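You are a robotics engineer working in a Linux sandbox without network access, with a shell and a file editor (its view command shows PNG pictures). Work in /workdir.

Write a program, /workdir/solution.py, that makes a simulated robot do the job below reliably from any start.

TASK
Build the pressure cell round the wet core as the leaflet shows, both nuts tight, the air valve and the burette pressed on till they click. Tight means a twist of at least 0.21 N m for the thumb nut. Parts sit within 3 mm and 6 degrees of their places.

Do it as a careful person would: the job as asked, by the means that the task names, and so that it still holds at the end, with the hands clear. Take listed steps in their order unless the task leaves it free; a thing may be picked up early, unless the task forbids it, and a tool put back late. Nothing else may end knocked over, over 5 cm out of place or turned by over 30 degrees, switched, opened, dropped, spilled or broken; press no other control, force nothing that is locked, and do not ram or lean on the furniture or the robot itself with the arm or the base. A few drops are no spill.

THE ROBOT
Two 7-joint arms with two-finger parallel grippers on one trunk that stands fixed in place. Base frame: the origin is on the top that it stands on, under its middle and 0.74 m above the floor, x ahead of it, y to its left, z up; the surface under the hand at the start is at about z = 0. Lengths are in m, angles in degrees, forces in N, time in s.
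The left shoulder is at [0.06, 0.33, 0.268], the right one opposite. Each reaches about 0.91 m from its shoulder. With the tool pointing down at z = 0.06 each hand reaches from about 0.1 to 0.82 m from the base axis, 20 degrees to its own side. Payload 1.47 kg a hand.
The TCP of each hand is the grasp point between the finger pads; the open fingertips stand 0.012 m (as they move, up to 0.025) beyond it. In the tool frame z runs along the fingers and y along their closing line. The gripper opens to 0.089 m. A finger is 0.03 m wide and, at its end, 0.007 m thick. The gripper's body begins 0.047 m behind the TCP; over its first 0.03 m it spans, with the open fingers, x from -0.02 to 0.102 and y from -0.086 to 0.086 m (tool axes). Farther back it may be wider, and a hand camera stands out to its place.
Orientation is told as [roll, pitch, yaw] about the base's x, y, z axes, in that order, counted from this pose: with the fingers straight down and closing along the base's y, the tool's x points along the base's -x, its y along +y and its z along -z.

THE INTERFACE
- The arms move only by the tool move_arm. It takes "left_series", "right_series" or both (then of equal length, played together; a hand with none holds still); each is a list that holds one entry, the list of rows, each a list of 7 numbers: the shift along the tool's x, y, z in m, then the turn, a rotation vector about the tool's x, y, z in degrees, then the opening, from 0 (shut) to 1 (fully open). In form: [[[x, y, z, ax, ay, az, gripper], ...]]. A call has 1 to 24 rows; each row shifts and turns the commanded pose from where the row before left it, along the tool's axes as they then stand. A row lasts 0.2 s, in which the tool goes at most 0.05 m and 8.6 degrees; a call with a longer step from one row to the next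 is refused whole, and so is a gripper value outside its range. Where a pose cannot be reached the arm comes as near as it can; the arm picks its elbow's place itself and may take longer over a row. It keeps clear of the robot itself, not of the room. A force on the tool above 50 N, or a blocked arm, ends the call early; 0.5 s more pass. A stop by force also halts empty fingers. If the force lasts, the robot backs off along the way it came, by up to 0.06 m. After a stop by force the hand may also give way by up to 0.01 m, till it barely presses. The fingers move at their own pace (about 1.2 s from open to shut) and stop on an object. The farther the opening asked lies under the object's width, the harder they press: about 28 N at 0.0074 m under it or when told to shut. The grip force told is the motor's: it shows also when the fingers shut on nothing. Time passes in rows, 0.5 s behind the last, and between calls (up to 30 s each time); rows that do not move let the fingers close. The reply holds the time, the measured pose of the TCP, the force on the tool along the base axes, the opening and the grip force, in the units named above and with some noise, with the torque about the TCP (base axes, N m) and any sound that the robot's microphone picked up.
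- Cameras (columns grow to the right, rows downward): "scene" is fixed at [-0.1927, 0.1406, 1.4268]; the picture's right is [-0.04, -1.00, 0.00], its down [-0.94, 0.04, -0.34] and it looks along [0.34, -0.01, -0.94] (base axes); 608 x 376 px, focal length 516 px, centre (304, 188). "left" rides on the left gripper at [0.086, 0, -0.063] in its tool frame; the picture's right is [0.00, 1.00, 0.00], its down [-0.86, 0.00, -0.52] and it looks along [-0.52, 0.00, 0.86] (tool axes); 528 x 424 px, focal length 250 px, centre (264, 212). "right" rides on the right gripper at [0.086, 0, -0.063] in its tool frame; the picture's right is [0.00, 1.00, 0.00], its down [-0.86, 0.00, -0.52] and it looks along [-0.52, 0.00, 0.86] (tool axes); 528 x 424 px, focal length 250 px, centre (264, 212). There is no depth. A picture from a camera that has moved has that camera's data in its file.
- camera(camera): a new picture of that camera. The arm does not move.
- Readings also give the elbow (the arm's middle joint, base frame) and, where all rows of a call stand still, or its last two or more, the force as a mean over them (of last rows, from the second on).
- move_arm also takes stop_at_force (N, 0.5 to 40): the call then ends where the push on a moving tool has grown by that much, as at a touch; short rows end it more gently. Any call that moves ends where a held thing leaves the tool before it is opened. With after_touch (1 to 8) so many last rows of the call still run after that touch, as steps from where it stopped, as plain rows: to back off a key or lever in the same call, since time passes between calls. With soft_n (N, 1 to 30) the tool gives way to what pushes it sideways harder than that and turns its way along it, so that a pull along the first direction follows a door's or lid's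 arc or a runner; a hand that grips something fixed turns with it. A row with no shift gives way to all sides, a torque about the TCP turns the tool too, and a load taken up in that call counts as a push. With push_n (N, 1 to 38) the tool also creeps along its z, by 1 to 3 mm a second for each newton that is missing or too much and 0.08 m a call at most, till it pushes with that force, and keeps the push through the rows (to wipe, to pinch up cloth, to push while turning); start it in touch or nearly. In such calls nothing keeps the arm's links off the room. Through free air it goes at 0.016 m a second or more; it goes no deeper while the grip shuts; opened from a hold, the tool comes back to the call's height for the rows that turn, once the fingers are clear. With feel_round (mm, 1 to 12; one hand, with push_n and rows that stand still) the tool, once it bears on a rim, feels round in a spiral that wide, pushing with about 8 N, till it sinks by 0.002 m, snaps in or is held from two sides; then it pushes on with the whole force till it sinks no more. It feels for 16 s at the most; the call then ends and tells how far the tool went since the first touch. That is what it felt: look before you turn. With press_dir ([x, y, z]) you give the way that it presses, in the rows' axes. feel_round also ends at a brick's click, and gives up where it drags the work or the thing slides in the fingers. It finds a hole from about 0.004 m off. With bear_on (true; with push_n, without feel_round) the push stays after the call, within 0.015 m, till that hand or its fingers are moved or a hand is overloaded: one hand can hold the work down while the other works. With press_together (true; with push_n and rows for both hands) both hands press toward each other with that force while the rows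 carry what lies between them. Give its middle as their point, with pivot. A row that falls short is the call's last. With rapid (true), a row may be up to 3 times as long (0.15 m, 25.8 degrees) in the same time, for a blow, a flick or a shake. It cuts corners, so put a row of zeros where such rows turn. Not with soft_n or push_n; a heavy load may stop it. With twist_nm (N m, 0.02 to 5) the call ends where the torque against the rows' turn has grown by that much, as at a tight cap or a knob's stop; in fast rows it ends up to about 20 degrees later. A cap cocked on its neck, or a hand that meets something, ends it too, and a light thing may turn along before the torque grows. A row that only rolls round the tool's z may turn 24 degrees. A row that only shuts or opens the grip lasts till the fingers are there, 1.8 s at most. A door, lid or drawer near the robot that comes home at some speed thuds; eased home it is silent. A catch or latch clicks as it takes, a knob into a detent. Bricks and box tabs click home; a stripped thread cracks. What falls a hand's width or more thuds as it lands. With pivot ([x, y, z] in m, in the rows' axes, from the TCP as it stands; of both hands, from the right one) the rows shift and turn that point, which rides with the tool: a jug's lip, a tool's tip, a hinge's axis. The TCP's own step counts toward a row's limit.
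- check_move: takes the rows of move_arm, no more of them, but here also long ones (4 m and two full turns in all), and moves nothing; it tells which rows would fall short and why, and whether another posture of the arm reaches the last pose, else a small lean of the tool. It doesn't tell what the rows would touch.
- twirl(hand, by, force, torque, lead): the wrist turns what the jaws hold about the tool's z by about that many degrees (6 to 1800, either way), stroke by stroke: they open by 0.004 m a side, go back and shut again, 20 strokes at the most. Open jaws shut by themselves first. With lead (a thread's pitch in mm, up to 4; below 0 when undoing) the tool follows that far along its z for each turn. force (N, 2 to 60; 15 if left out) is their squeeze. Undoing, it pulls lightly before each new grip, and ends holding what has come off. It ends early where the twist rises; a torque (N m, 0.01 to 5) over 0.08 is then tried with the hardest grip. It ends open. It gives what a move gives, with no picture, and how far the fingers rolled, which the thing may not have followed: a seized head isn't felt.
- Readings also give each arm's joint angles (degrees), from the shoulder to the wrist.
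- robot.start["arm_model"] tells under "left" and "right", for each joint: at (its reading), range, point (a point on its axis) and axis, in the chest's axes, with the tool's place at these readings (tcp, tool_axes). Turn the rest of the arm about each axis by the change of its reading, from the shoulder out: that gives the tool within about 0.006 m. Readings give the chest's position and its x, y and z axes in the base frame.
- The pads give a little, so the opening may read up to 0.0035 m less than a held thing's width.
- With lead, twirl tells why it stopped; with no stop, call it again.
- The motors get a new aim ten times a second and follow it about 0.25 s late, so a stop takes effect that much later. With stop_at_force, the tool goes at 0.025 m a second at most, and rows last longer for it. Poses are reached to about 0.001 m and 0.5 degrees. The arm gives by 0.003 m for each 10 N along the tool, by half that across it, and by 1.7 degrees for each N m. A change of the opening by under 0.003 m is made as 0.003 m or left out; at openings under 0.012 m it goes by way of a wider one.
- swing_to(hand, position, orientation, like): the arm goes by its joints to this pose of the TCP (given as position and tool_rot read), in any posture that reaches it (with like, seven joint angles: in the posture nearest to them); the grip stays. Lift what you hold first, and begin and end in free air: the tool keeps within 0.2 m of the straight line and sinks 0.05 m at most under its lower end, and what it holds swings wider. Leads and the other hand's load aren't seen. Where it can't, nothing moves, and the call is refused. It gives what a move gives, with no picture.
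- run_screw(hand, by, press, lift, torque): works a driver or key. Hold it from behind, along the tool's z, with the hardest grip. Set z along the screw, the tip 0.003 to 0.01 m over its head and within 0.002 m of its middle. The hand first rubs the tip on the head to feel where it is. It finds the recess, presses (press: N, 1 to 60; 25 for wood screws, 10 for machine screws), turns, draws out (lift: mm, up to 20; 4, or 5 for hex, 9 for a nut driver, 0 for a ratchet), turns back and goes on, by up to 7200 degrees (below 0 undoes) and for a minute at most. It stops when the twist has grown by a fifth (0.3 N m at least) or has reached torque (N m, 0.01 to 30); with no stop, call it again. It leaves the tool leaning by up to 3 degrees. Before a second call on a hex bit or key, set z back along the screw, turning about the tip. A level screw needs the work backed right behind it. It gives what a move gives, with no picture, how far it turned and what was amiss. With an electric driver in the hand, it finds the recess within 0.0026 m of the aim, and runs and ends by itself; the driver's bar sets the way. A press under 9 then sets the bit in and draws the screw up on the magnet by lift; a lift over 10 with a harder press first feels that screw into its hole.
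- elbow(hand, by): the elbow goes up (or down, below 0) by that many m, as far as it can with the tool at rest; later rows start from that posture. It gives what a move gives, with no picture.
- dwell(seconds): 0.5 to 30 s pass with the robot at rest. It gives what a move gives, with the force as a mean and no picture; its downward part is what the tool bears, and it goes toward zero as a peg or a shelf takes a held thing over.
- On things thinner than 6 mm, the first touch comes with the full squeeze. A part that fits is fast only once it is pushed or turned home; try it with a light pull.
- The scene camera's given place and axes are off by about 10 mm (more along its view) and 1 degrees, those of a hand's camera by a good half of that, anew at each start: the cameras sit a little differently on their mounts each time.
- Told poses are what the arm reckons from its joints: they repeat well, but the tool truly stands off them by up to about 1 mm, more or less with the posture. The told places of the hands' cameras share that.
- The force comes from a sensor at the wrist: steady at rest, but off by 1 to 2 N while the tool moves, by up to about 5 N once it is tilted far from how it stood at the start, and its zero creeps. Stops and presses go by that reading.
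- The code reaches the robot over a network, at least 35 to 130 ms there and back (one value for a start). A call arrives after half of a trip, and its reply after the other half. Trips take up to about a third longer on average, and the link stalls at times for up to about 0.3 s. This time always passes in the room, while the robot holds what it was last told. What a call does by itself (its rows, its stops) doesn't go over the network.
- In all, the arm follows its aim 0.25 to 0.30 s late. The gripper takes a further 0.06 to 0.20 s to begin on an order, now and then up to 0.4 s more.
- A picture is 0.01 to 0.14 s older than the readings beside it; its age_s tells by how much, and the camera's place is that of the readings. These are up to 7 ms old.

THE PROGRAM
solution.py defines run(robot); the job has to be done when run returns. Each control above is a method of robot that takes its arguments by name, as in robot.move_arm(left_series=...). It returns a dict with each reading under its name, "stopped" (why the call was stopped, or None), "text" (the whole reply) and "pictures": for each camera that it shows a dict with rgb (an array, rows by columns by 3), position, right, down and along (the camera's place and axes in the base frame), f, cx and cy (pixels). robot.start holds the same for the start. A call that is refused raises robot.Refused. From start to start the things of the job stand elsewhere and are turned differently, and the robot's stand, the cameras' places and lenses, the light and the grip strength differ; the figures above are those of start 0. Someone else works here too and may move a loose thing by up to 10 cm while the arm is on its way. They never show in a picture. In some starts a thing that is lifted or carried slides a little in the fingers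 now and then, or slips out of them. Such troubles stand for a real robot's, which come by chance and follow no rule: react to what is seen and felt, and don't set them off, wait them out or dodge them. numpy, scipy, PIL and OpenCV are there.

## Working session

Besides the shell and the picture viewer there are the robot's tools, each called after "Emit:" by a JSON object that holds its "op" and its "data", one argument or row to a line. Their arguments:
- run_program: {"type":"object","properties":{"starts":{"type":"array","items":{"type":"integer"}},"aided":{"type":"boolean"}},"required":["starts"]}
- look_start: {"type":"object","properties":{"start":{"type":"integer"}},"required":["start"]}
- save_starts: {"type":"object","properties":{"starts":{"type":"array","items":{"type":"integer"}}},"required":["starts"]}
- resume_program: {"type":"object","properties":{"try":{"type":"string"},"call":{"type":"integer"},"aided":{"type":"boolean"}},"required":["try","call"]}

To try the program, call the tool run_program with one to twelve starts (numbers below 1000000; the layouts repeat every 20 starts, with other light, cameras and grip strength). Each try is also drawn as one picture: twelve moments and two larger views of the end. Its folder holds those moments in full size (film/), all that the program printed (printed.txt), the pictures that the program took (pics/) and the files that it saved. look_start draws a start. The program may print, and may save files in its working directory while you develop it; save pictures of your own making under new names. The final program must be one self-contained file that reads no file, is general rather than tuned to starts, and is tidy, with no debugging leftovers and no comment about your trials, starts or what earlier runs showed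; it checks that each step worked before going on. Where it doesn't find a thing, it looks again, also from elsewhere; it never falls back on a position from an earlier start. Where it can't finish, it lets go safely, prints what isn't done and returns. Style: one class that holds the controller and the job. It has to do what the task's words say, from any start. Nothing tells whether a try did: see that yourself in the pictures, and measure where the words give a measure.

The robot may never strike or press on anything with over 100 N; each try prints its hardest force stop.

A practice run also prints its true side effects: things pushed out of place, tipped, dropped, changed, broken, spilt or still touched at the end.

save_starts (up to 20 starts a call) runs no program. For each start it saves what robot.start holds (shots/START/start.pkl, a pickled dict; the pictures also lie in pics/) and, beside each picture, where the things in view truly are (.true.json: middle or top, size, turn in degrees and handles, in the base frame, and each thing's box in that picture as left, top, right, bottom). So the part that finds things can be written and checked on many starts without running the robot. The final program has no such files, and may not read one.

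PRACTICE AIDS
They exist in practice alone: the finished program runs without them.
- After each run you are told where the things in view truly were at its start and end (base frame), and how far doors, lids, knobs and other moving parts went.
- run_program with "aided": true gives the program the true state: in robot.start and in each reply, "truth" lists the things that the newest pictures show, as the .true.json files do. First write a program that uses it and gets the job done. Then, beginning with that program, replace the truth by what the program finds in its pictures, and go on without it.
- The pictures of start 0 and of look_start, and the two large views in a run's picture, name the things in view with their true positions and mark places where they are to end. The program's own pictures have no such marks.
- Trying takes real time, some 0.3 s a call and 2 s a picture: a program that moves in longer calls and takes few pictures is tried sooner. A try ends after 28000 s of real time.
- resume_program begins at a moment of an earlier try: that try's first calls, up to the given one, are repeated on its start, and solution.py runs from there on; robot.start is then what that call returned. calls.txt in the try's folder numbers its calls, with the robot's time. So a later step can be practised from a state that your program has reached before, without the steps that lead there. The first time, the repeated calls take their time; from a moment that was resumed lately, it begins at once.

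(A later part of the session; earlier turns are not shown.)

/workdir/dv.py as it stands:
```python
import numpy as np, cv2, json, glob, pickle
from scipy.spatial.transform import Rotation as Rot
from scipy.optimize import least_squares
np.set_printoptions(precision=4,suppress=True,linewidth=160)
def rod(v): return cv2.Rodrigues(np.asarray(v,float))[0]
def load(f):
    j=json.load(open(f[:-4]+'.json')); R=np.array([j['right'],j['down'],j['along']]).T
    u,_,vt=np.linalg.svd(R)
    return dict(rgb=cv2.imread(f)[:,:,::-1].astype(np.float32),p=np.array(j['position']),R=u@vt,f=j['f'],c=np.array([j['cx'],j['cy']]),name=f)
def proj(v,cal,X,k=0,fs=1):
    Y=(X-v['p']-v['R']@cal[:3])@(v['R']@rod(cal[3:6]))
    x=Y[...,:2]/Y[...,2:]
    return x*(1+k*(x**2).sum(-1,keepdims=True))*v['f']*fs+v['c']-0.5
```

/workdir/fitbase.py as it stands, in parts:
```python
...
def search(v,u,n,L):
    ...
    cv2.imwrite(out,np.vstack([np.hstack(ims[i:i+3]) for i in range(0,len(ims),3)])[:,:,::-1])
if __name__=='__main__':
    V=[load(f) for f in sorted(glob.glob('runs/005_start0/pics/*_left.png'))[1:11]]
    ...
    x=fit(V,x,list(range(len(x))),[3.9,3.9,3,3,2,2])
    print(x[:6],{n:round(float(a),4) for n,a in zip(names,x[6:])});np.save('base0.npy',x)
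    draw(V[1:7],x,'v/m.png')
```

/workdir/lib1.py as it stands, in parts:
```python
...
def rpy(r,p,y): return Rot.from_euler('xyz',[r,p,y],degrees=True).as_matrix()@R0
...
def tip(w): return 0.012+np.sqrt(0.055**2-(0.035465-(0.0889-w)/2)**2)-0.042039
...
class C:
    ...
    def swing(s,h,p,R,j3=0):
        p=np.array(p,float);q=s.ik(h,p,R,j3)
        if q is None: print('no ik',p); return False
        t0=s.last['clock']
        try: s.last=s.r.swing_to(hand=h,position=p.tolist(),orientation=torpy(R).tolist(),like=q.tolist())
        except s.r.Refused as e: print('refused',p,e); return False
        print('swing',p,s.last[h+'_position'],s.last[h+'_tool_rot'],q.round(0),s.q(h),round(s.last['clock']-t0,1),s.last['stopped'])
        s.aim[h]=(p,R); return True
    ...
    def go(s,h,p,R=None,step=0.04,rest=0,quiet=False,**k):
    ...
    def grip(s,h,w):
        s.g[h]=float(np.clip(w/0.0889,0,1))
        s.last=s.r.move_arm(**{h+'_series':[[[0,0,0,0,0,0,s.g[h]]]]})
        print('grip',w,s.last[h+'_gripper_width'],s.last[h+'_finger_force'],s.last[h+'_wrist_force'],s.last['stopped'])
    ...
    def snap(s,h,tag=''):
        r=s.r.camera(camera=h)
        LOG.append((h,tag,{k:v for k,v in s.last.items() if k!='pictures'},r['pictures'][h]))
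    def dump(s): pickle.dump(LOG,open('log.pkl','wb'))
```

View /workdir/v/m.png

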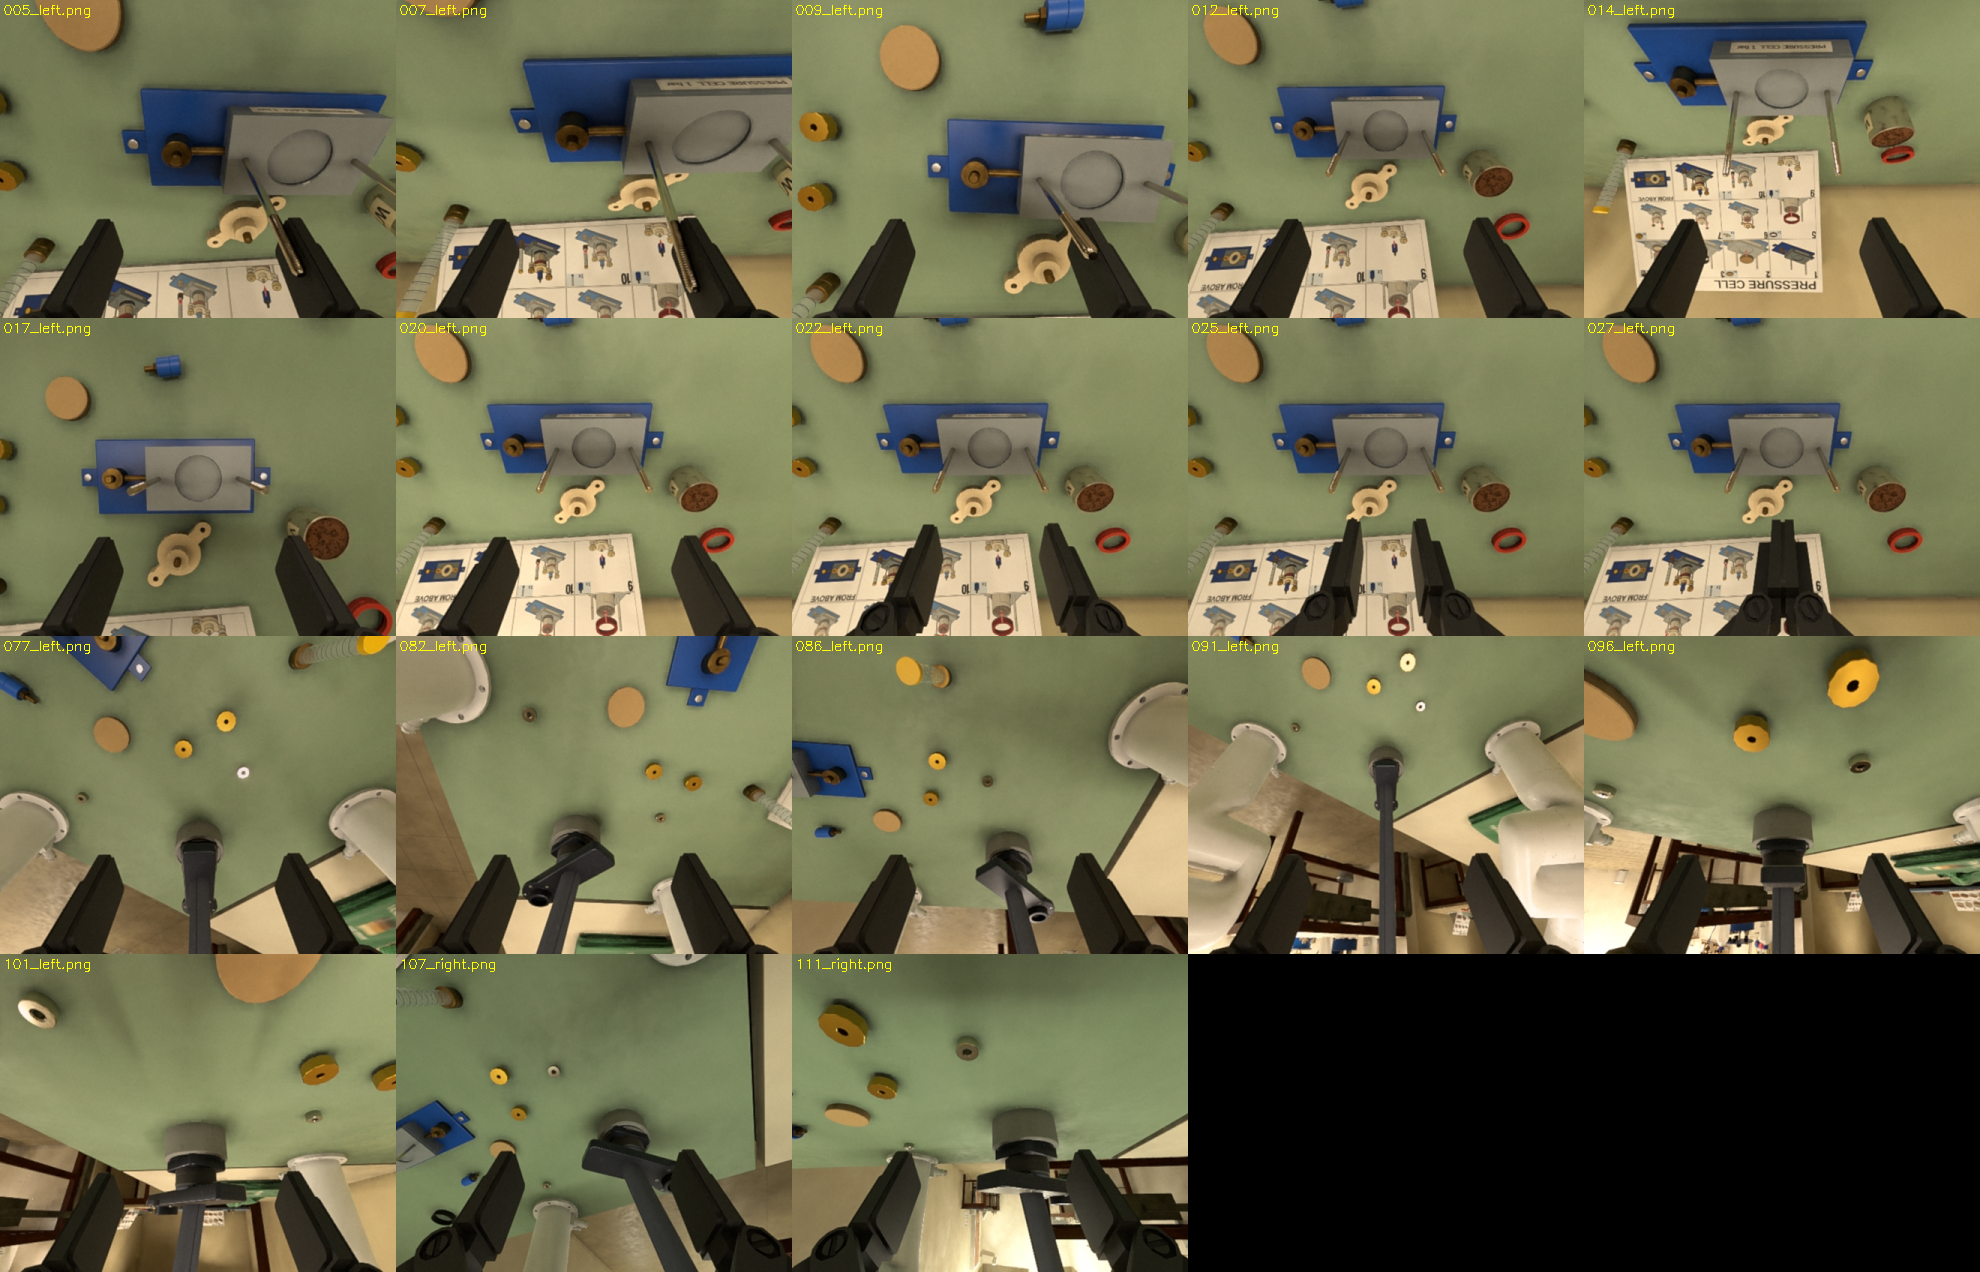

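```bash
cd /workdir; cp /tmp/a.py a.py; python3 a.py
```

```text
[[ 0.0873  0.0003 -0.0639 -0.5174 -0.0013  0.8557 -0.0005  1.      0.0012]
 [ 0.0873  0.0003 -0.0635 -0.5161  0.0021  0.8566 -0.0014  1.     -0.0033]
 [ 0.0865  0.0003 -0.0643 -0.5167 -0.0003  0.8562 -0.0012  1.     -0.0005]
 [ 0.0871  0.0005 -0.0641 -0.5167 -0.0007  0.8562 -0.0008  1.      0.0004]
 [ 0.0872  0.0004 -0.064  -0.5166 -0.0007  0.8563 -0.0009  1.      0.0003]
 [ 0.0857 -0.0012 -0.064  -0.5178 -0.0002  0.8555  0.0001  1.      0.0003]
 [ 0.0854 -0.0005 -0.0642 -0.5171  0.0004  0.856   0.0001  1.     -0.0003]
 [ 0.0855 -0.0008 -0.0635 -0.5176 -0.0012  0.8556  0.      1.      0.0014]
 [ 0.0864 -0.0005 -0.0636 -0.518  -0.0007  0.8554 -0.001   1.0001  0.0002]]
```

View /workdir/v/m.png

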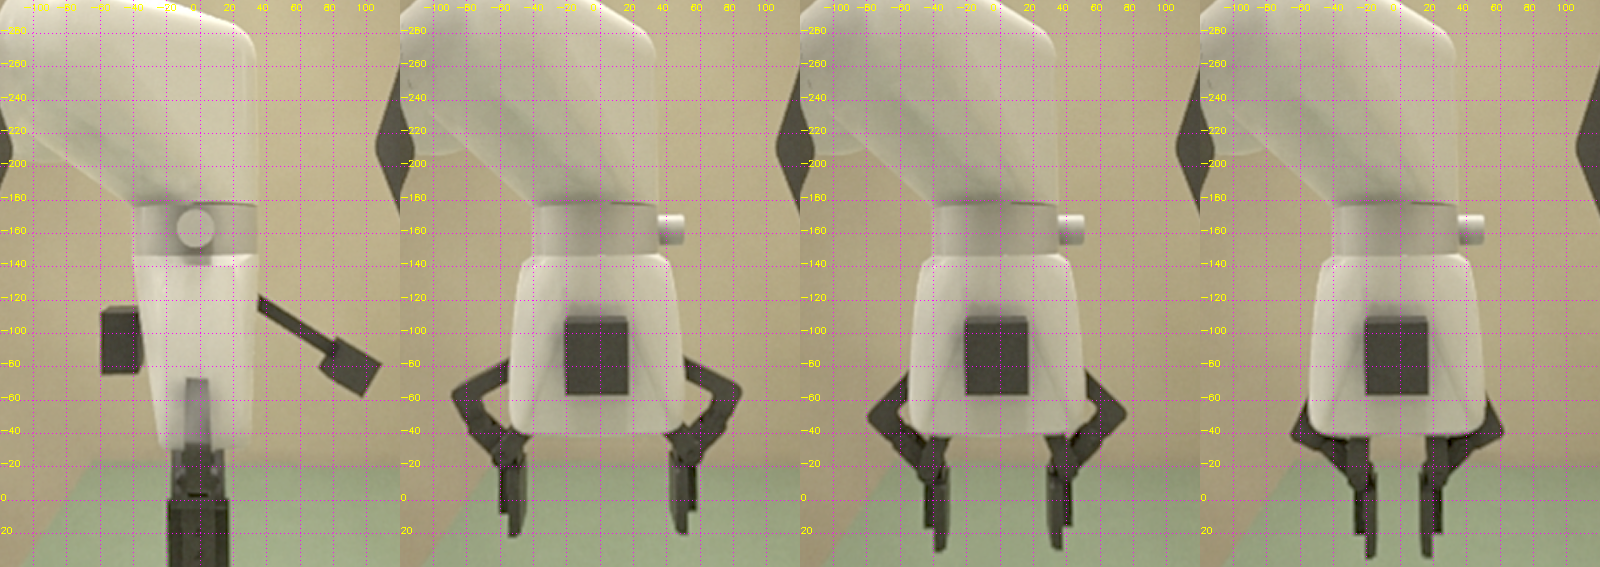

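```bash
cd /workdir; cat > exp1.py <<'E'
B=np.array([0.4122,0.1805,0]);a=-2.3524;u=np.array([np.cos(a),np.sin(a),0]);v=np.array([-u[1],u[0],0]);Z=np.array([0,0,1.])
YB=np.degrees(a)
def truth(c,n,k=0,h='left'):
    r=c.r.camera(camera=h)
    T=[t for t in r['truth']['things']] if isinstance(r['truth'],dict) else r['truth']
    T=[t for t in T if t['name']==n]
    print('TRUTH',[(t['name'],t['centre'],t['yaw'],t['tilt']) for t in T])
    return T[k] if T else None
def pick(c,h,n,P,yaw,w,tipz,ws=None):
    c.swing(h,[P[0],P[1],0.22],rpy(0,0,yaw))
    c.grip(h,min(0.0889,w+0.02))
    c.go(h,[P[0],P[1],tipz+tip(w)+0.05],rest=2)
    r=c.r.camera(camera=h); T=r['truth']; T=T['things'] if isinstance(T,dict) else T
    t=min([t for t in T if t['name']==n],key=lambda t:np.linalg.norm(np.array(t['centre'][:2])-P[:2])); print(t); P=t['centre']
    c.go(h,[P[0],P[1],tipz+tip(w)+0.05],rest=2); c.snap(h,n+' over')
    c.go(h,[P[0],P[1],tipz+tip(w)],step=0.015,rest=2); c.snap(h,n+' down')
    for x in ws or [w-0.008]: c.grip(h,x); c.snap(h,n+' grip')
    c.go(h,[P[0],P[1],0.2],step=0.03)
def lower(c,h,n,P,z0,z1,f=4):
    c.go(h,[P[0],P[1],z0],step=0.02,rest=2); c.snap(h,n+' hover')
    c.go(h,[P[0],P[1],z1],step=0.0015,stop_at_force=f)
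    print(c.last[h+'_moment'],[ (k,x) for k,x in c.last.items() if 'sound' in k or 'hear' in k])
    c.snap(h,n+' touch')
def leave(c,h,n,w):
    c.grip(h,w+0.012); p=c.aim[h][0]; c.go(h,[p[0],p[1],0.2],step=0.03,rest=2); c.snap(h,n+' left'); truth(c,n)
E
cat lib1.py exp1.py > solution.py; cat >> solution.py <<'E'
def run(robot):
    c=C(robot);h='left'
    c.swing('right',[0.25,-0.28,0.38],rpy(0,0,-70))
    pick(c,h,'porous disc',np.array([0.224,0.134]),-130,0.053,0.0045)
    c.swing(h,B+0.2*Z,rpy(0,0,YB+25)); c.snap(h,'disc high')
    z=0.030+0.0045+tip(0.053); lower(c,h,'disc',B,z+0.012,z-0.002); leave(c,h,'porous disc',0.053)
    pick(c,h,'seal sleeve',np.array([0.362,0.457]),-90,0.06,0.004,[0.064,0.0585,0.0555])
    c.swing(h,B+0.2*Z,rpy(0,0,YB+25)); c.snap(h,'sleeve high')
    z=0.034+0.004+tip(0.06); lower(c,h,'sleeve',B,z+0.014,z-0.002); leave(c,h,'seal sleeve',0.06)
    pick(c,h,'wet core',np.array([0.564,0.235]),-90,0.053,0.025)
    c.swing(h,B+0.2*Z,rpy(0,0,YB+25)); c.snap(h,'core high')
    z=0.041+0.025+tip(0.053); lower(c,h,'core',B,z+0.014,z-0.002); leave(c,h,'wet core',0.053)
    pick(c,h,'seal collar',np.array([0.727,0.204]),-90,0.06,0.003,[0.064,0.0585,0.0555])
    c.swing(h,B+0.2*Z,rpy(0,0,YB+25)); c.snap(h,'collar high')
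    z=0.083+0.003+tip(0.06); lower(c,h,'collar',B,z+0.014,z-0.004); leave(c,h,'seal collar',0.06)
    c.dump()
E
```

```text
(no output)
```

Emit:
{"op": "run_program", "data": {
  "starts": [0],
  "aided": true
}}

```text
start 0: the program ran to its end; ended at 101 s after 93 calls; force stops 0; side effects: none; picture: runs/009_start0/film.png
truly, at the start (base frame, m): porous disc middle [0.224, 0.134, 0.006], turned 146.0 degrees; seal sleeve middle [0.362, 0.457, 0.008], turned -158.0 degrees; wet core middle [0.564, 0.235, 0.025], turned -22.0 degrees; seal collar middle [0.727, 0.204, 0.007], turned 145.0 degrees; cell head middle [0.469, 0.087, 0.018], turned 92.0 degrees; spacer middle [0.159, -0.078, 0.005], turned 176.0 degrees; spacer middle [0.109, 0.219, 0.005], turned -148.0 degrees; air valve middle [0.285, 0.247, 0.011], turned -129.0 degrees; burette middle [0.319, -0.134, 0.064], turned 134.0 degrees; thumb nut middle [0.202, 0.023, 0.008], turned -122.0 degrees; thumb nut middle [0.243, -0.042, 0.008], turned -68.0 degrees; leaflet middle [0.532, -0.123, 0.133], turned -130.0 degrees
truly, at the end (base frame, m): porous disc middle [0.413, 0.18, 0.036], turned 166.0 degrees; wet core middle [0.414, 0.181, 0.066], turned -42.0 degrees; seal collar middle [0.572, 0.215, 0.007], turned 132.0 degrees; cell head middle [0.469, 0.087, 0.018], turned 92.0 degrees; spacer middle [0.159, -0.078, 0.005], turned 176.0 degrees; spacer middle [0.109, 0.219, 0.005], turned -148.0 degrees; air valve middle [0.285, 0.247, 0.011], turned -129.0 degrees; burette middle [0.319, -0.134, 0.064], turned 134.0 degrees; thumb nut middle [0.202, 0.023, 0.008], turned -122.0 degrees; thumb nut middle [0.243, -0.042, 0.008], turned -68.0 degrees; leaflet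 middle [0.532, -0.123, 0.133], turned -130.0 degrees
 'tilt': 0, 'foot_top_z': [0.0, 0.05]}
go [0.564  0.235  0.0971] [0.5639, 0.2347, 0.0976] [0.0, 0.1, -90.0] F [0.0, 0.0, 0.0] None
go [0.564  0.235  0.0471] [0.564, 0.2348, 0.0475] [0.0, 0.1, -90.0] F [-0.1, 0.1, 0.2] None
grip 0.045 0.0532 27.9 [0.0, -0.1, 0.3] None
go [0.564 0.235 0.2  ] [0.5638, 0.2353, 0.1999] [-0.1, 0.1, -90.0] F [0.0, -0.1, -2.8] None
swing [0.4122 0.1805 0.2   ] [0.4123, 0.1804, 0.2005] [0.1, 0.1, -109.5] [ 23. -15.   0. 137.   0.  58.  93.] [ 19.4 -14.9   3.4 137.2   1.   57.6  92.7] 2.2 None
go [0.4122 0.1805 0.1021] [0.4128, 0.1809, 0.1019] [0.1, 0.1, -109.5] F [-0.1, -0.1, -2.8] None
go [0.4122 0.1805 0.0861] [0.4129, 0.1809, 0.0885] [0.1, 0.1, -109.5] F [-0.1, -0.2, -2.2] stopped in row 11 (left hand): the force on the tool changed by as much as was asked; the commanded pose now lies on the row's line, as far along as the tool got
[0.04, 0.04, -0.02] []
grip 0.065 0.0649 0.1 [0.2, -0.2, -0.1] None
go [0.4129 0.1809 0.2   ] [0.4125, 0.1799, 0.2] [0.1, 0.1, -109.5] F [0.0, -0.2, -0.2] None
TRUTH [('wet core', [0.414, 0.181, 0.066], -42.0, 0)]
swing [0.727 0.204 0.22 ] [0.7269, 0.2044, 0.2206] [0.1, 0.0, -89.9] [ 11.  48.   0.  47.   0.  84. 101.] [ 11.4  48.3  -1.6  47.3   1.2  84.3 100.3] 2.7 None
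grip 0.08 0.0796 0.0 [-0.1, 0.3, 0.1] None
go [0.727  0.204  0.0738] [0.727, 0.2037, 0.0729] [0.1, 0.0, -89.9] F [0.0, -0.1, 0.0] None
{'name': 'seal collar', 'centre': [0.727, 0.204, 0.007], 'size': [0.06, 0.06, 0.013], 'yaw': 145.0, 'tilt': 0, 'foot_top_z': [0.0, 0.013]}
go [0.727  0.204  0.0738] [0.727, 0.2037, 0.073] [0.1, 0.0, -89.9] F [0.1, 0.2, -0.1] None
go [0.727  0.204  0.0238] [0.7266, 0.2039, 0.0235] [0.1, 0.0, -89.9] F [0.3, -0.2, 0.0] None
grip 0.064 0.0636 0.1 [0.1, -0.4, 0.0] None
grip 0.0585 0.0587 0.8 [-0.1, -0.2, -0.1] None
grip 0.0555 0.0557 0.6 [0.1, -0.1, -0.1] None
go [0.727 0.204 0.2  ] [0.7271, 0.204, 0.2002] [0.2, 0.0, -89.9] F [-0.1, -0.1, 0.3] None
swing [0.4122 0.1805 0.2   ] [0.4115, 0.1802, 0.2001] [0.2, 0.0, -109.6] [ 23. -15.   0. 137.   0.  58.  93.] [ 20.3 -15.    2.6 137.4   0.8  57.5  92.8] 2.4 None
go [0.4122 0.1805 0.1208] [0.4123, 0.1805, 0.1205] [0.0, 0.0, -109.6] F [0.1, -0.1, 0.1] None
go [0.4122 0.1805 0.1028] [0.4122, 0.1806, 0.1029] [0.0, 0.0, -109.6] F [-0.1, -0.3, 0.3] None
[0.05, 0.0, -0.01] []
grip 0.072 0.0724 0.0 [0.1, -0.1, 0.2] None
go [0.4122 0.1805 0.2   ] [0.4119, 0.1803, 0.2002] [0.1, 0.0, -109.6] F [0.0, -0.1, -0.1] None
TRUTH [('seal collar', [0.572, 0.215, 0.007], 132.0, 0)]
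```

```bash
cd /workdir; grep -v -E '^swing|^go.*None$' runs/009_start0/printed.txt | cut -c1-150; cat > lm.py <<'E'
import sys,pickle,cv2,numpy as np,glob,re
# lm.py run regex cols scale [x0 x1 y0 y1]
d=glob.glob('runs/'+sys.argv[1]+'*')[0]
L=pickle.load(open(d+'/log.pkl','rb'));cols=int(sys.argv[3]);sc=float(sys.argv[4])
x0,x1,y0,y1=map(int,sys.argv[5:9]) if len(sys.argv)>5 else (0,528,0,424)
ims=[]
for i,(h,tag,r,p) in enumerate(L):
    if not re.search(sys.argv[2],f'{i} {tag}'): continue
    im=cv2.resize(p['rgb'][y0:y1,x0:x1,::-1],None,fx=sc,fy=sc,interpolation=cv2.INTER_CUBIC if sc>1 else cv2.INTER_AREA).copy()
    cv2.putText(im,f'{i} {tag}',(3,12),0,0.42,(0,255,255),1);ims.append(im)
while len(ims)%cols: ims.append(np.zeros_like(ims[0]))
cv2.imwrite('v/m.png',np.vstack([np.hstack(ims[i:i+cols]) for i in range(0,len(ims),cols)]))
E
python3 lm.py 009 'grip|high|hover|touch|left' 7 0.75 100 428 124 424
```

```text
grip 0.073 0.0728 0.2 [0.1, 0.2, 0.0] None
{'name': 'porous disc', 'centre': [0.224, 0.134, 0.006], 'size': [0.053, 0.053, 0.011], 'yaw': 146.0, 'tilt': 0, 'foot_top_z': [0.0, 0.011]}
grip 0.045 0.0532 27.0 [0.2, -0.1, 0.2] None
go [0.4122 0.1805 0.0546] [0.4125, 0.1803, 0.0564] [0.3, 0.0, -109.8] F [0.4, 0.0, 0.6] stopped in row 10 (left hand): the force on the tool changed b
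[0.02, -0.03, 0.0] []
grip 0.065 0.0649 0.0 [0.2, -0.2, 0.2] None
TRUTH [('porous disc', [0.413, 0.18, 0.036], 166.0, 0)]
grip 0.08 0.0796 0.1 [0.1, 0.0, -0.1] None
{'name': 'seal sleeve', 'centre': [0.362, 0.457, 0.008], 'size': [0.06, 0.06, 0.015], 'yaw': -158.0, 'tilt': 0, 'foot_top_z': [0.0, 0.015]}
grip 0.064 0.0636 0.0 [0.1, 0.1, 0.0] None
grip 0.0585 0.0587 0.6 [-0.2, 0.1, -0.1] None
grip 0.0555 0.0557 1.2 [0.0, -0.1, 0.2] None
[-0.04, 0.04, 0.0] []
grip 0.072 0.0719 0.0 [0.2, -0.2, 0.2] None
TRUTH [('seal sleeve', [0.36, 0.457, 0.008], -158.0, 0)]
grip 0.073 0.0719 0.0 [0.2, -0.4, -0.1] None
{'name': 'wet core', 'centre': [0.564, 0.235, 0.025], 'size': [0.053, 0.053, 0.05], 'yaw': -22.0, 'tilt': 0, 'foot_top_z': [0.0, 0.05]}
grip 0.045 0.0532 27.9 [0.0, -0.1, 0.3] None
go [0.4122 0.1805 0.0861] [0.4129, 0.1809, 0.0885] [0.1, 0.1, -109.5] F [-0.1, -0.2, -2.2] stopped in row 11 (left hand): the force on the tool change
[0.04, 0.04, -0.02] []
grip 0.065 0.0649 0.1 [0.2, -0.2, -0.1] None
TRUTH [('wet core', [0.414, 0.181, 0.066], -42.0, 0)]
grip 0.08 0.0796 0.0 [-0.1, 0.3, 0.1] None
{'name': 'seal collar', 'centre': [0.727, 0.204, 0.007], 'size': [0.06, 0.06, 0.013], 'yaw': 145.0, 'tilt': 0, 'foot_top_z': [0.0, 0.013]}
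grip 0.064 0.0636 0.1 [0.1, -0.4, 0.0] None
grip 0.0585 0.0587 0.8 [-0.1, -0.2, -0.1] None
grip 0.0555 0.0557 0.6 [0.1, -0.1, -0.1] None
[0.05, 0.0, -0.01] []
grip 0.072 0.0724 0.0 [0.1, -0.1, 0.2] None
TRUTH [('seal collar', [0.572, 0.215, 0.007], 132.0, 0)]
```

View /workdir/v/m.png

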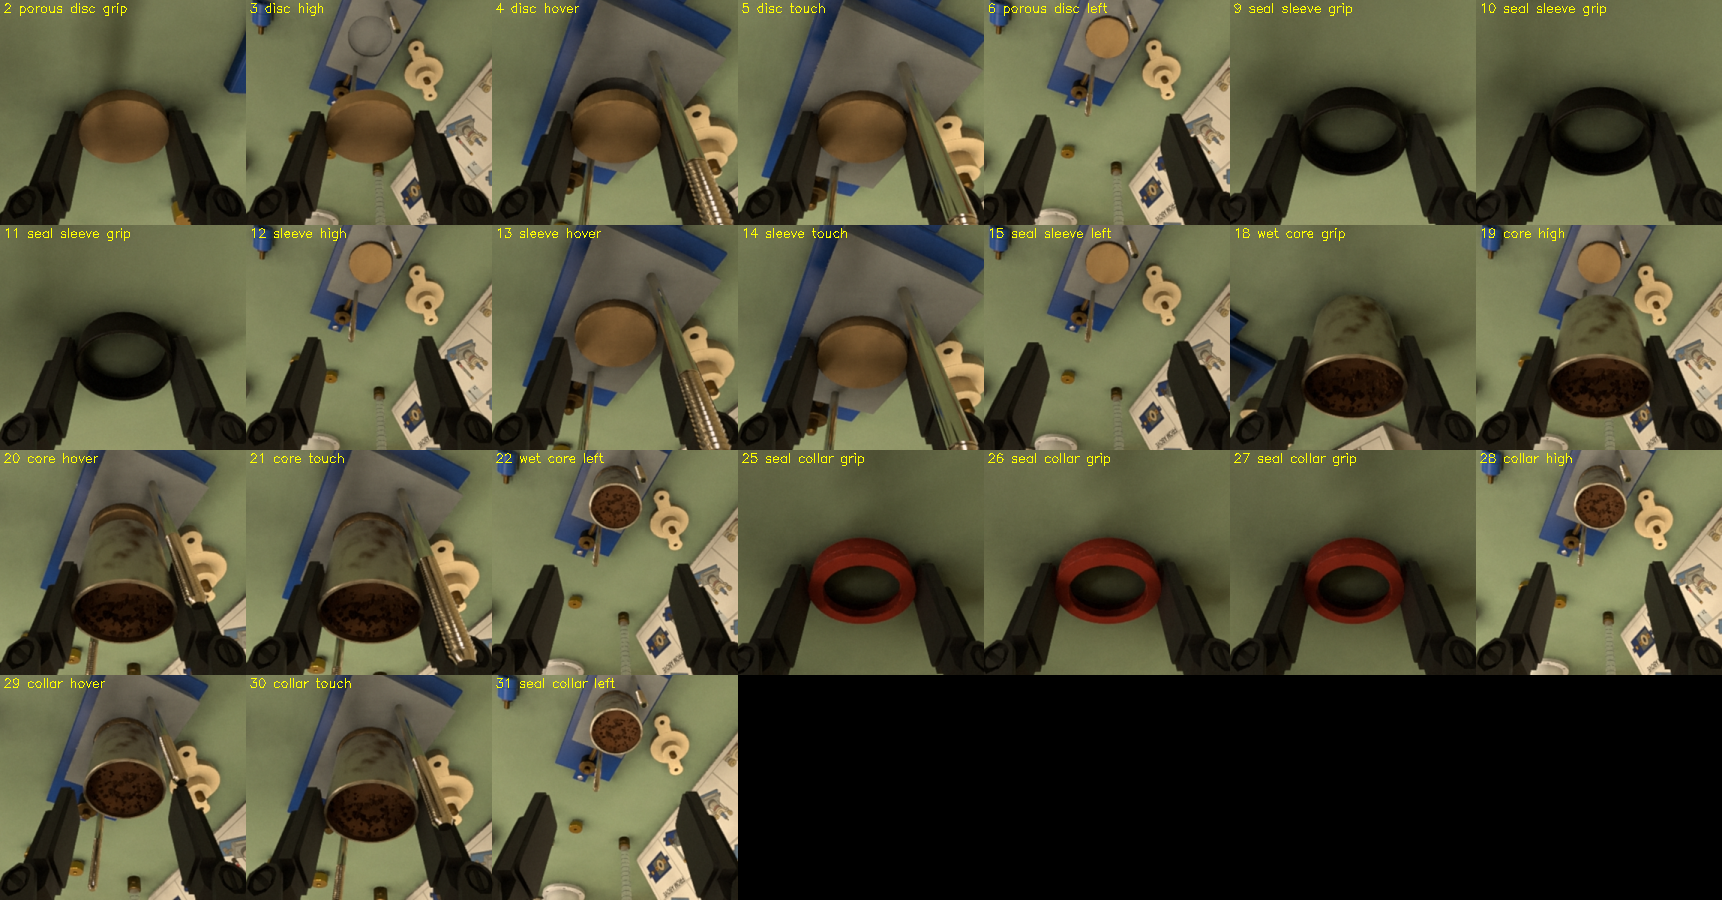

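```bash
cd /workdir; cat lib1.py exp1.py > solution.py; cat >> solution.py <<'E'
def run(robot):
    c=C(robot);h='left'
    c.swing('right',[0.25,-0.28,0.38],rpy(0,0,-70))
    for n,P in (('seal sleeve',[0.362,0.457]),('seal collar',[0.727,0.204])):
        R=rpy(0,0,-90)
        c.swing(h,[P[0],P[1],0.15],R); c.grip(h,0.075)
        P=np.array(truth(c,n)['centre'])*[1,1,0]
        c.go(h,P+Z*(0.003+tip(0.06)),step=0.02,rest=2); c.snap(h,'open')
        for w in (0.055,0.05,0.045,0.038):
            c.grip(h,w); c.snap(h,f'across {w}')
        c.grip(h,0.05)
        c.go(h,P+Z*0.05,step=0.01,rest=2); c.snap(h,'lifted');truth(c,n)
        c.go(h,P+Z*(0.003+tip(0.06)),step=0.01,rest=2); c.grip(h,0.075)
        c.go(h,P+Z*0.07,step=0.02,rest=2); c.snap(h,'left');P=np.array(truth(c,n)['centre'])*[1,1,0]
        c.grip(h,0.022)
        Q=P+R[:,1]*(0.026 if 'sleeve' in n else 0.023)
        c.go(h,Q+Z*0.05,rest=1); c.go(h,Q+Z*((0.0085 if 'sleeve' in n else 0.005)+0.025),step=0.01,rest=2); c.snap(h,'wall open')
        c.grip(h,0.0); c.snap(h,'wall shut')
        c.go(h,Q+Z*0.08,step=0.01,rest=2); c.snap(h,'wall lifted');truth(c,n)
        c.go(h,Q+Z*0.2,rpy(0,0,-150)); c.go(h,Q+Z*0.08,R,rest=2); c.snap(h,'wall shaken');truth(c,n)
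        c.go(h,Q+Z*0.034,step=0.01,rest=2); c.grip(h,0.022); c.go(h,Q+Z*0.15);truth(c,n)
    c.dump()
E
```

```text
(no output)
```

Emit:
{"op": "run_program", "data": {
  "starts": [0],
  "aided": true
}}

```text
start 0: the program ran to its end; ended at 77 s after 79 calls; force stops 1, the hardest at 50 N; side effects: none; picture: runs/010_start0/film.png
truly, at the start (base frame, m): porous disc middle [0.224, 0.134, 0.006], turned 146.0 degrees; seal sleeve middle [0.362, 0.457, 0.008], turned -158.0 degrees; wet core middle [0.564, 0.235, 0.025], turned -22.0 degrees; seal collar middle [0.727, 0.204, 0.007], turned 145.0 degrees; cell head middle [0.469, 0.087, 0.018], turned 92.0 degrees; spacer middle [0.159, -0.078, 0.005], turned 176.0 degrees; spacer middle [0.109, 0.219, 0.005], turned -148.0 degrees; air valve middle [0.285, 0.247, 0.011], turned -129.0 degrees; burette middle [0.319, -0.134, 0.064], turned 134.0 degrees; thumb nut middle [0.202, 0.023, 0.008], turned -122.0 degrees; thumb nut middle [0.243, -0.042, 0.008], turned -68.0 degrees; leaflet middle [0.532, -0.123, 0.133], turned -130.0 degrees
truly, at the end (base frame, m): porous disc middle [0.224, 0.134, 0.006], turned 146.0 degrees; seal sleeve middle [0.363, 0.457, 0.008], turned -156.0 degrees; wet core middle [0.564, 0.235, 0.025], turned -22.0 degrees; seal collar middle [0.729, 0.204, 0.007], turned 143.0 degrees; cell head middle [0.469, 0.087, 0.018], turned 92.0 degrees; spacer middle [0.159, -0.078, 0.005], turned 176.0 degrees; spacer middle [0.109, 0.219, 0.005], turned -148.0 degrees; air valve middle [0.285, 0.247, 0.011], turned -129.0 degrees; burette middle [0.319, -0.134, 0.064], turned 134.0 degrees; thumb nut middle [0.202, 0.023, 0.008], turned -122.0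 degrees; thumb nut middle [0.243, -0.042, 0.008], turned -68.0 degrees; leaflet middle [0.532, -0.123, 0.133], turned -130.0 degrees
F [-0.3, -0.5, -0.2] None
go [0.389 0.457 0.08 ] [0.3883, 0.4557, 0.0809] [0.1, -0.1, -90.0] F [0.2, -0.1, 0.0] None
TRUTH [('seal sleeve', [0.363, 0.456, 0.055], -156.0, 0)]
go [0.389 0.457 0.034] [0.3882, 0.456, 0.0346] [0.1, -0.1, -90.0] F [-0.4, -0.1, 0.2] None
grip 0.022 0.022 0.1 [0.0, -0.2, 0.0] None
go [0.389 0.457 0.15 ] [0.3876, 0.456, 0.1503] [0.2, 0.0, -90.0] F [0.1, -0.3, 0.0] None
TRUTH [('seal sleeve', [0.363, 0.457, 0.008], -156.0, 0)]
swing [0.727 0.204 0.15 ] [0.7271, 0.2039, 0.15] [0.0, 0.0, -90.0] [ 11.  48.   0.  59.   0.  73. 101.] [ 10.4  47.9   0.6  59.5  -0.4  72.5 100.9] 2.6 None
grip 0.075 0.0748 0.0 [0.0, -0.1, -0.1] None
TRUTH [('seal collar', [0.727, 0.204, 0.007], 145.0, 0)]
go [0.727  0.204  0.0238] [0.7267, 0.2036, 0.024] [0.1, -0.1, -90.0] F [0.1, -0.3, -0.4] None
grip 0.055 0.0552 0.6 [-0.1, 0.0, 1.0] None
grip 0.05 0.0488 0.9 [0.2, 0.1, 1.3] None
grip 0.045 0.0444 0.8 [-0.3, 0.0, 1.4] None
grip 0.038 0.0372 3.5 [0.0, -0.1, 1.4] stopped in row 1 (left hand): the held thing left the tool; the commanded pose is now the measured one
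grip 0.05 0.0504 0.6 [-0.1, -0.1, -0.1] None
go [0.727 0.204 0.05 ] [0.7268, 0.2037, 0.0508] [0.1, -0.1, -90.0] F [-0.1, -0.1, -0.2] None
TRUTH [('seal collar', [0.727, 0.204, 0.03], 144.0, 0)]
go [0.727  0.204  0.0238] [0.7271, 0.2034, 0.0252] [0.0, -0.1, -90.0] F [0.4, -0.2, 0.7] None
grip 0.075 0.0757 0.1 [0.1, -0.2, 0.3] None
go [0.727 0.204 0.07 ] [0.7268, 0.2034, 0.0709] [0.0, -0.1, -90.0] F [0.0, -0.4, -0.2] None
TRUTH [('seal collar', [0.728, 0.204, 0.007], 144.0, 0)]
grip 0.022 0.022 0.1 [-0.1, -0.1, -0.4] None
go [0.751 0.204 0.05 ] [0.7508, 0.2042, 0.0512] [0.0, -0.1, -90.0] F [0.0, -0.1, -0.1] None
go [0.751 0.204 0.03 ] [0.7513, 0.2037, 0.031] [0.0, -0.1, -90.0] F [0.0, -0.1, 0.1] None
grip 0.0 0.0132 27.8 [0.1, -0.3, 0.1] None
go [0.751 0.204 0.08 ] [0.7507, 0.2039, 0.0813] [0.0, -0.1, -90.0] F [0.1, -0.4, -0.2] None
TRUTH [('seal collar', [0.728, 0.205, 0.057], 144.0, 0)]
go [0.751 0.204 0.2  ] [0.749, 0.2046, 0.2003] [0.2, 0.0, -150.1] F [0.0, -0.4, 0.1] None
go [0.751 0.204 0.08 ] [0.751, 0.2038, 0.0812] [0.0, -0.1, -90.1] F [0.0, -0.2, 0.0] None
TRUTH [('seal collar', [0.728, 0.205, 0.057], 144.0, 0)]
go [0.751 0.204 0.034] [0.7507, 0.2038, 0.035] [0.0, -0.1, -90.1] F [0.2, -0.1, -0.2] None
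grip 0.022 0.022 0.1 [0.0, -0.1, -0.1] None
go [0.751 0.204 0.15 ] [0.7503, 0.204, 0.15] [-0.1, 0.0, -90.1] F [-0.1, -0.4, -0.4] None
TRUTH [('seal collar', [0.729, 0.204, 0.007], 143.0, 0)]
```

```bash
cd /workdir; grep -v -E '^swing|^go.*None$' runs/010_start0/printed.txt | cut -c1-150; python3 lm.py 010 '.' 6 1.1 90 380 190 400
```

```text
grip 0.075 0.0748 0.0 [0.0, 0.1, 0.2] None
TRUTH [('seal sleeve', [0.362, 0.457, 0.008], -158.0, 0)]
grip 0.055 0.0557 1.4 [0.0, -0.1, 0.3] None
grip 0.05 0.0495 0.8 [-0.2, -0.1, 1.1] None
grip 0.045 0.0436 0.7 [-0.1, -0.1, 0.5] None
grip 0.038 0.0367 1.5 [-0.1, 0.0, 0.6] None
grip 0.05 0.0508 1.0 [0.2, -0.1, 0.1] None
TRUTH [('seal sleeve', [0.362, 0.457, 0.011], -157.0, 8)]
go [0.362  0.457  0.0238] [0.3645, 0.4576, 0.0347] [-0.5, 0.0, -90.0] F [0.4, 0.0, 2.9] stopped in row 5 (left hand): the force on the tool passed its
grip 0.075 0.0748 0.1 [0.3, -0.1, -0.1] None
TRUTH [('seal sleeve', [0.363, 0.457, 0.008], -158.0, 0)]
grip 0.022 0.0224 0.0 [-0.1, -0.2, -0.2] None
grip 0.0 0.0068 28.1 [0.2, -0.1, 0.1] None
TRUTH [('seal sleeve', [0.362, 0.457, 0.054], -156.0, 0)]
TRUTH [('seal sleeve', [0.363, 0.456, 0.055], -156.0, 0)]
grip 0.022 0.022 0.1 [0.0, -0.2, 0.0] None
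TRUTH [('seal sleeve', [0.363, 0.457, 0.008], -156.0, 0)]
grip 0.075 0.0748 0.0 [0.0, -0.1, -0.1] None
TRUTH [('seal collar', [0.727, 0.204, 0.007], 145.0, 0)]
grip 0.055 0.0552 0.6 [-0.1, 0.0, 1.0] None
grip 0.05 0.0488 0.9 [0.2, 0.1, 1.3] None
grip 0.045 0.0444 0.8 [-0.3, 0.0, 1.4] None
grip 0.038 0.0372 3.5 [0.0, -0.1, 1.4] stopped in row 1 (left hand): the held thing left the tool; the commanded pose is now the measured one
grip 0.05 0.0504 0.6 [-0.1, -0.1, -0.1] None
TRUTH [('seal collar', [0.727, 0.204, 0.03], 144.0, 0)]
grip 0.075 0.0757 0.1 [0.1, -0.2, 0.3] None
TRUTH [('seal collar', [0.728, 0.204, 0.007], 144.0, 0)]
grip 0.022 0.022 0.1 [-0.1, -0.1, -0.4] None
grip 0.0 0.0132 27.8 [0.1, -0.3, 0.1] None
TRUTH [('seal collar', [0.728, 0.205, 0.057], 144.0, 0)]
TRUTH [('seal collar', [0.728, 0.205, 0.057], 144.0, 0)]
grip 0.022 0.022 0.1 [0.0, -0.1, -0.1] None
TRUTH [('seal collar', [0.729, 0.204, 0.007], 143.0, 0)]
```

View /workdir/v/m.png

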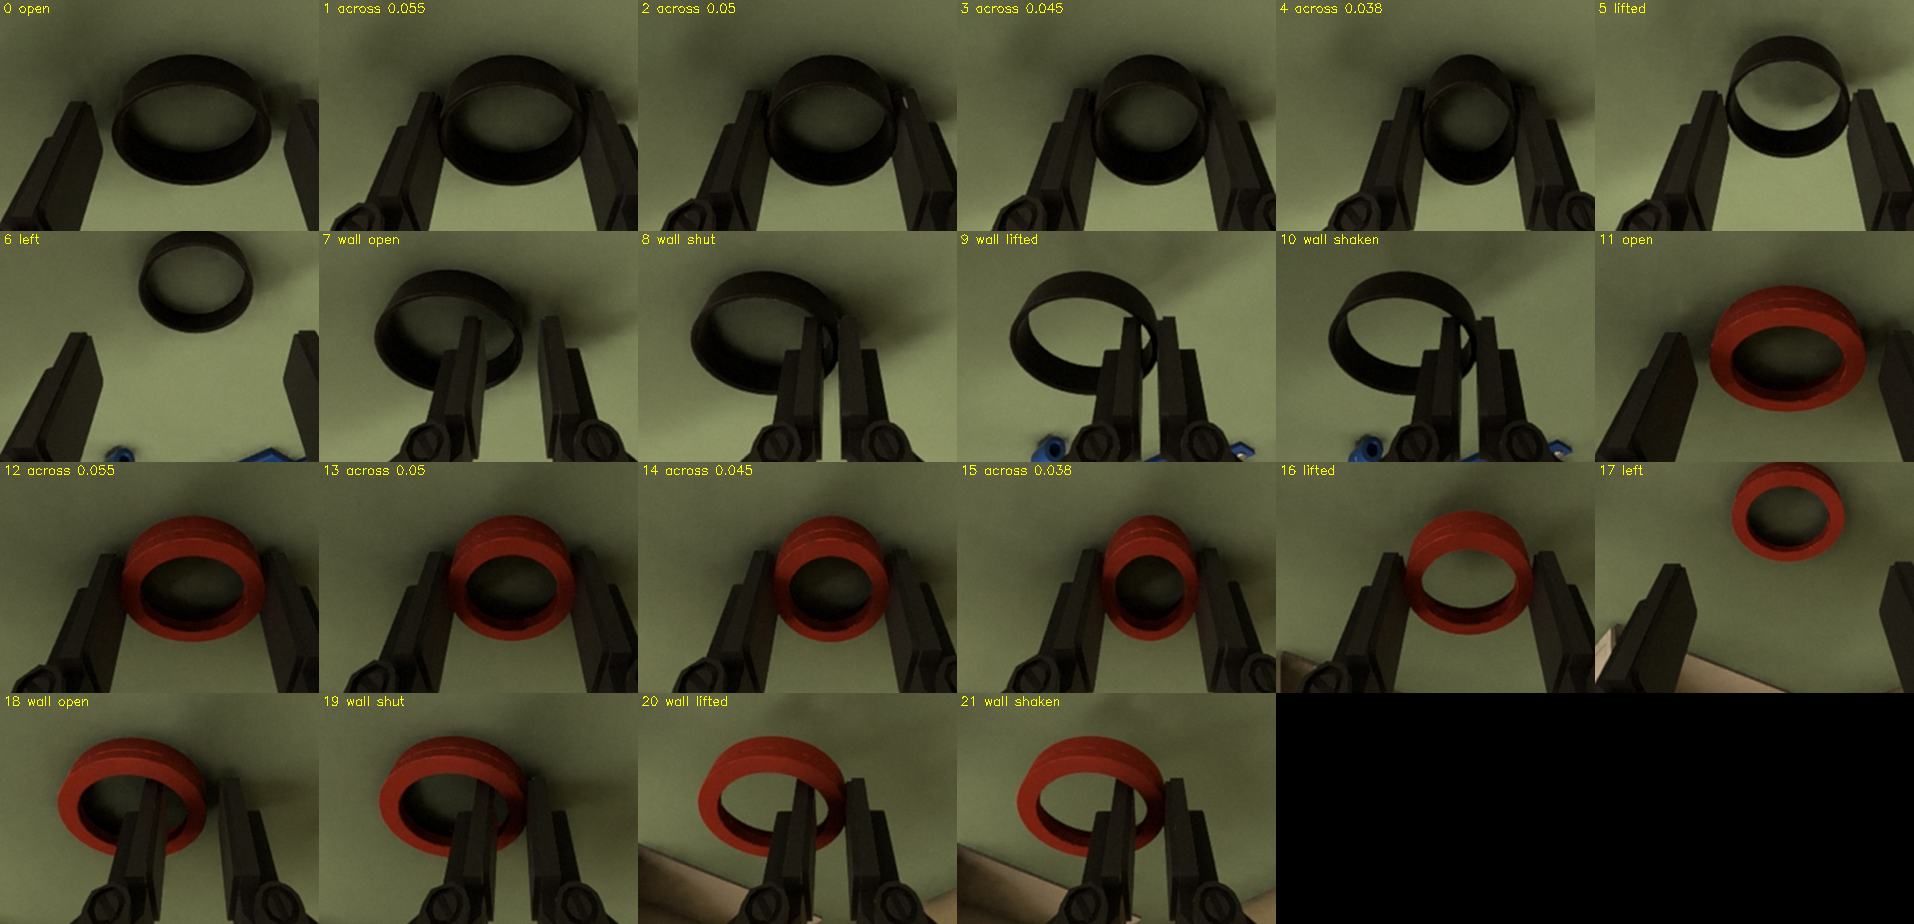

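```bash
cd /workdir; cat > circ.py <<'E'
from fitbase import *
cal=np.load('base0.npy')[:6]
def fitc(V,x,Ls=(4,3,2,2),arc=None,fix=()):
    x=np.array(x,float);t=np.arange(48)*2*np.pi/48
    pts=lambda x,t:np.c_[x[0]+x[3]*np.cos(t),x[1]+x[3]*np.sin(t),x[2]+0*t]
    for L in Ls:
        obs=[]
        for v in V:
            u=proj(v,cal,pts(x,t));d=proj(v,cal,pts(x,t+1e-3))-u;n=np.c_[d[:,1],-d[:,0]];n/=np.linalg.norm(n,axis=1,keepdims=True)
            s,ok=search(v,u,n,L);obs.append((u+n*s[:,None],n,ok))
        w=np.array([1e5 if i in fix else 30 for i in range(4)])
        r=least_squares(lambda y:np.concatenate([((proj(v,cal,pts(y,t))-u)*n).sum(1)[ok] for v,(u,n,ok) in zip(V,obs)]+[(y-x)*w]),x,loss='cauchy',f_scale=L/6,x_scale=1e-3);x=r.x
    return x,round(float(np.median(np.abs(r.fun))),2)
def side(v,P,R=0.07,z1=0.05,px=0.0002):
    P=np.array([P[0],P[1],0]);e=P-v['p'];e[2]=0;e/=np.linalg.norm(e);w=np.array([e[1],-e[0],0])
    a,z=np.meshgrid(np.arange(-R,R,px),np.arange(z1,-0.012,-px))
    u=proj(v,cal,P+a[...,None]*w+z[...,None]*[0,0,1]).astype(np.float32)
    im=cv2.remap(v['rgb'].astype(np.uint8),u[...,0],u[...,1],cv2.INTER_CUBIC);im=(255*(im/255.)**0.6).astype(np.uint8)
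    for zz in np.arange(0,z1,0.005):
        c=int((z1-zz)/px);im[c,::5]=(255,0,255);cv2.putText(im,str(round(zz*1000)),(0,c),0,0.35,(255,255,0))
    for a in np.arange(-R+0.005,R,0.005): im[::5,int((a+R)/px)]=(255,0,255)
    return im
if __name__=='__main__':
    f=lambda r,n:load(glob.glob(f'runs/{r}*/pics/{n}_left.png')[0])
    V=[f('006','068'),f('006','070'),f('005','040'),f('005','042')]
    for r,z in((0.0295,0.016),(0.013,0.026),(0.004,0.036)):
        print('head',fitc(V,[0.469,0.087,z,r]))
    for s in(1,-1):
        for r in (0.0105,0.0035): print('lug',fitc(V,[0.469-s*0.0017,0.087+s*0.0475,0.016,r]))
    V=[f('006','060'),f('006','062'),f('006','058')]
    for r in(0.03,0.022): print('collar',fitc(V,[0.727,0.204,0.013,r]))
    V=[f('006','039'),f('006','041'),f('006','043')]
    for r in(0.03,0.028): print('sleeve',fitc(V,[0.362,0.457,0.015,r]))
    V=[f('006','097'),f('006','100'),f('006','102')]
    for r in(0.0138,0.0033): print('nut',fitc(V,[0.243,-0.042,0.016,r]))
    V=[f('006','107'),f('006','109'),f('006','111')]
    for r in(0.01,0.004): print('spacer',fitc(V,[0.159,-0.078,0.01,r]))
    V=[f('007','005'),f('007','007'),f('007','009')]
    P=np.array([0.4127,0.1815])+0.108*np.array([np.cos(-2.3524),np.sin(-2.3524)])
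    for r,z in((0.0125,0.028),(0.004,0.038)):
        x,e=fitc(V,[*P,z,r]);print('port',x,e,np.linalg.norm(x[:2]-[0.4127,0.1815]))
    cv2.imwrite('v/m.png',np.hstack([side(f('007','007'),P,0.025,0.06),side(f('006','070'),[0.469,0.087],0.05,0.06),side(f('006','092'),[0.319,-0.134],0.025,0.06),side(f('006','062'),[0.727,0.204],0.035,0.06)])[:,:,::-1])
E
python3 circ.py
```

```text
head (array([0.4682, 0.0886, 0.0126, 0.0299]), 0.37)
head (array([0.468 , 0.0885, 0.0265, 0.0139]), 0.46)
head (array([0.4683, 0.0886, 0.0353, 0.0052]), 0.41)
lug (array([0.4665, 0.136 , 0.0126, 0.0112]), 0.39)
lug (array([0.4666, 0.1361, 0.0129, 0.0037]), 0.29)
lug (array([0.47  , 0.0412, 0.0132, 0.0108]), 0.36)
lug (array([0.4699, 0.0414, 0.0132, 0.0035]), 0.35)
collar (array([0.7255, 0.205 , 0.0134, 0.03  ]), 0.16)
collar (array([0.7256, 0.205 , 0.0134, 0.0221]), 0.2)
sleeve (array([0.3601, 0.4579, 0.0155, 0.0302]), 0.18)
sleeve (array([0.3605, 0.4569, 0.0156, 0.0295]), 0.39)
nut (array([ 0.2418, -0.04  ,  0.0163,  0.0141]), 0.33)
nut (array([ 0.2419, -0.0398,  0.0165,  0.0032]), 0.22)
spacer (array([ 0.1581, -0.0756,  0.0105,  0.0101]), 0.21)
spacer (array([ 0.1579, -0.0753,  0.0097,  0.0034]), 0.35)
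port [0.338  0.1064 0.026  0.0132] 0.18 0.10597485130926695
port [0.3378 0.1066 0.0358 0.005 ] 0.41 0.10595211841022283
```

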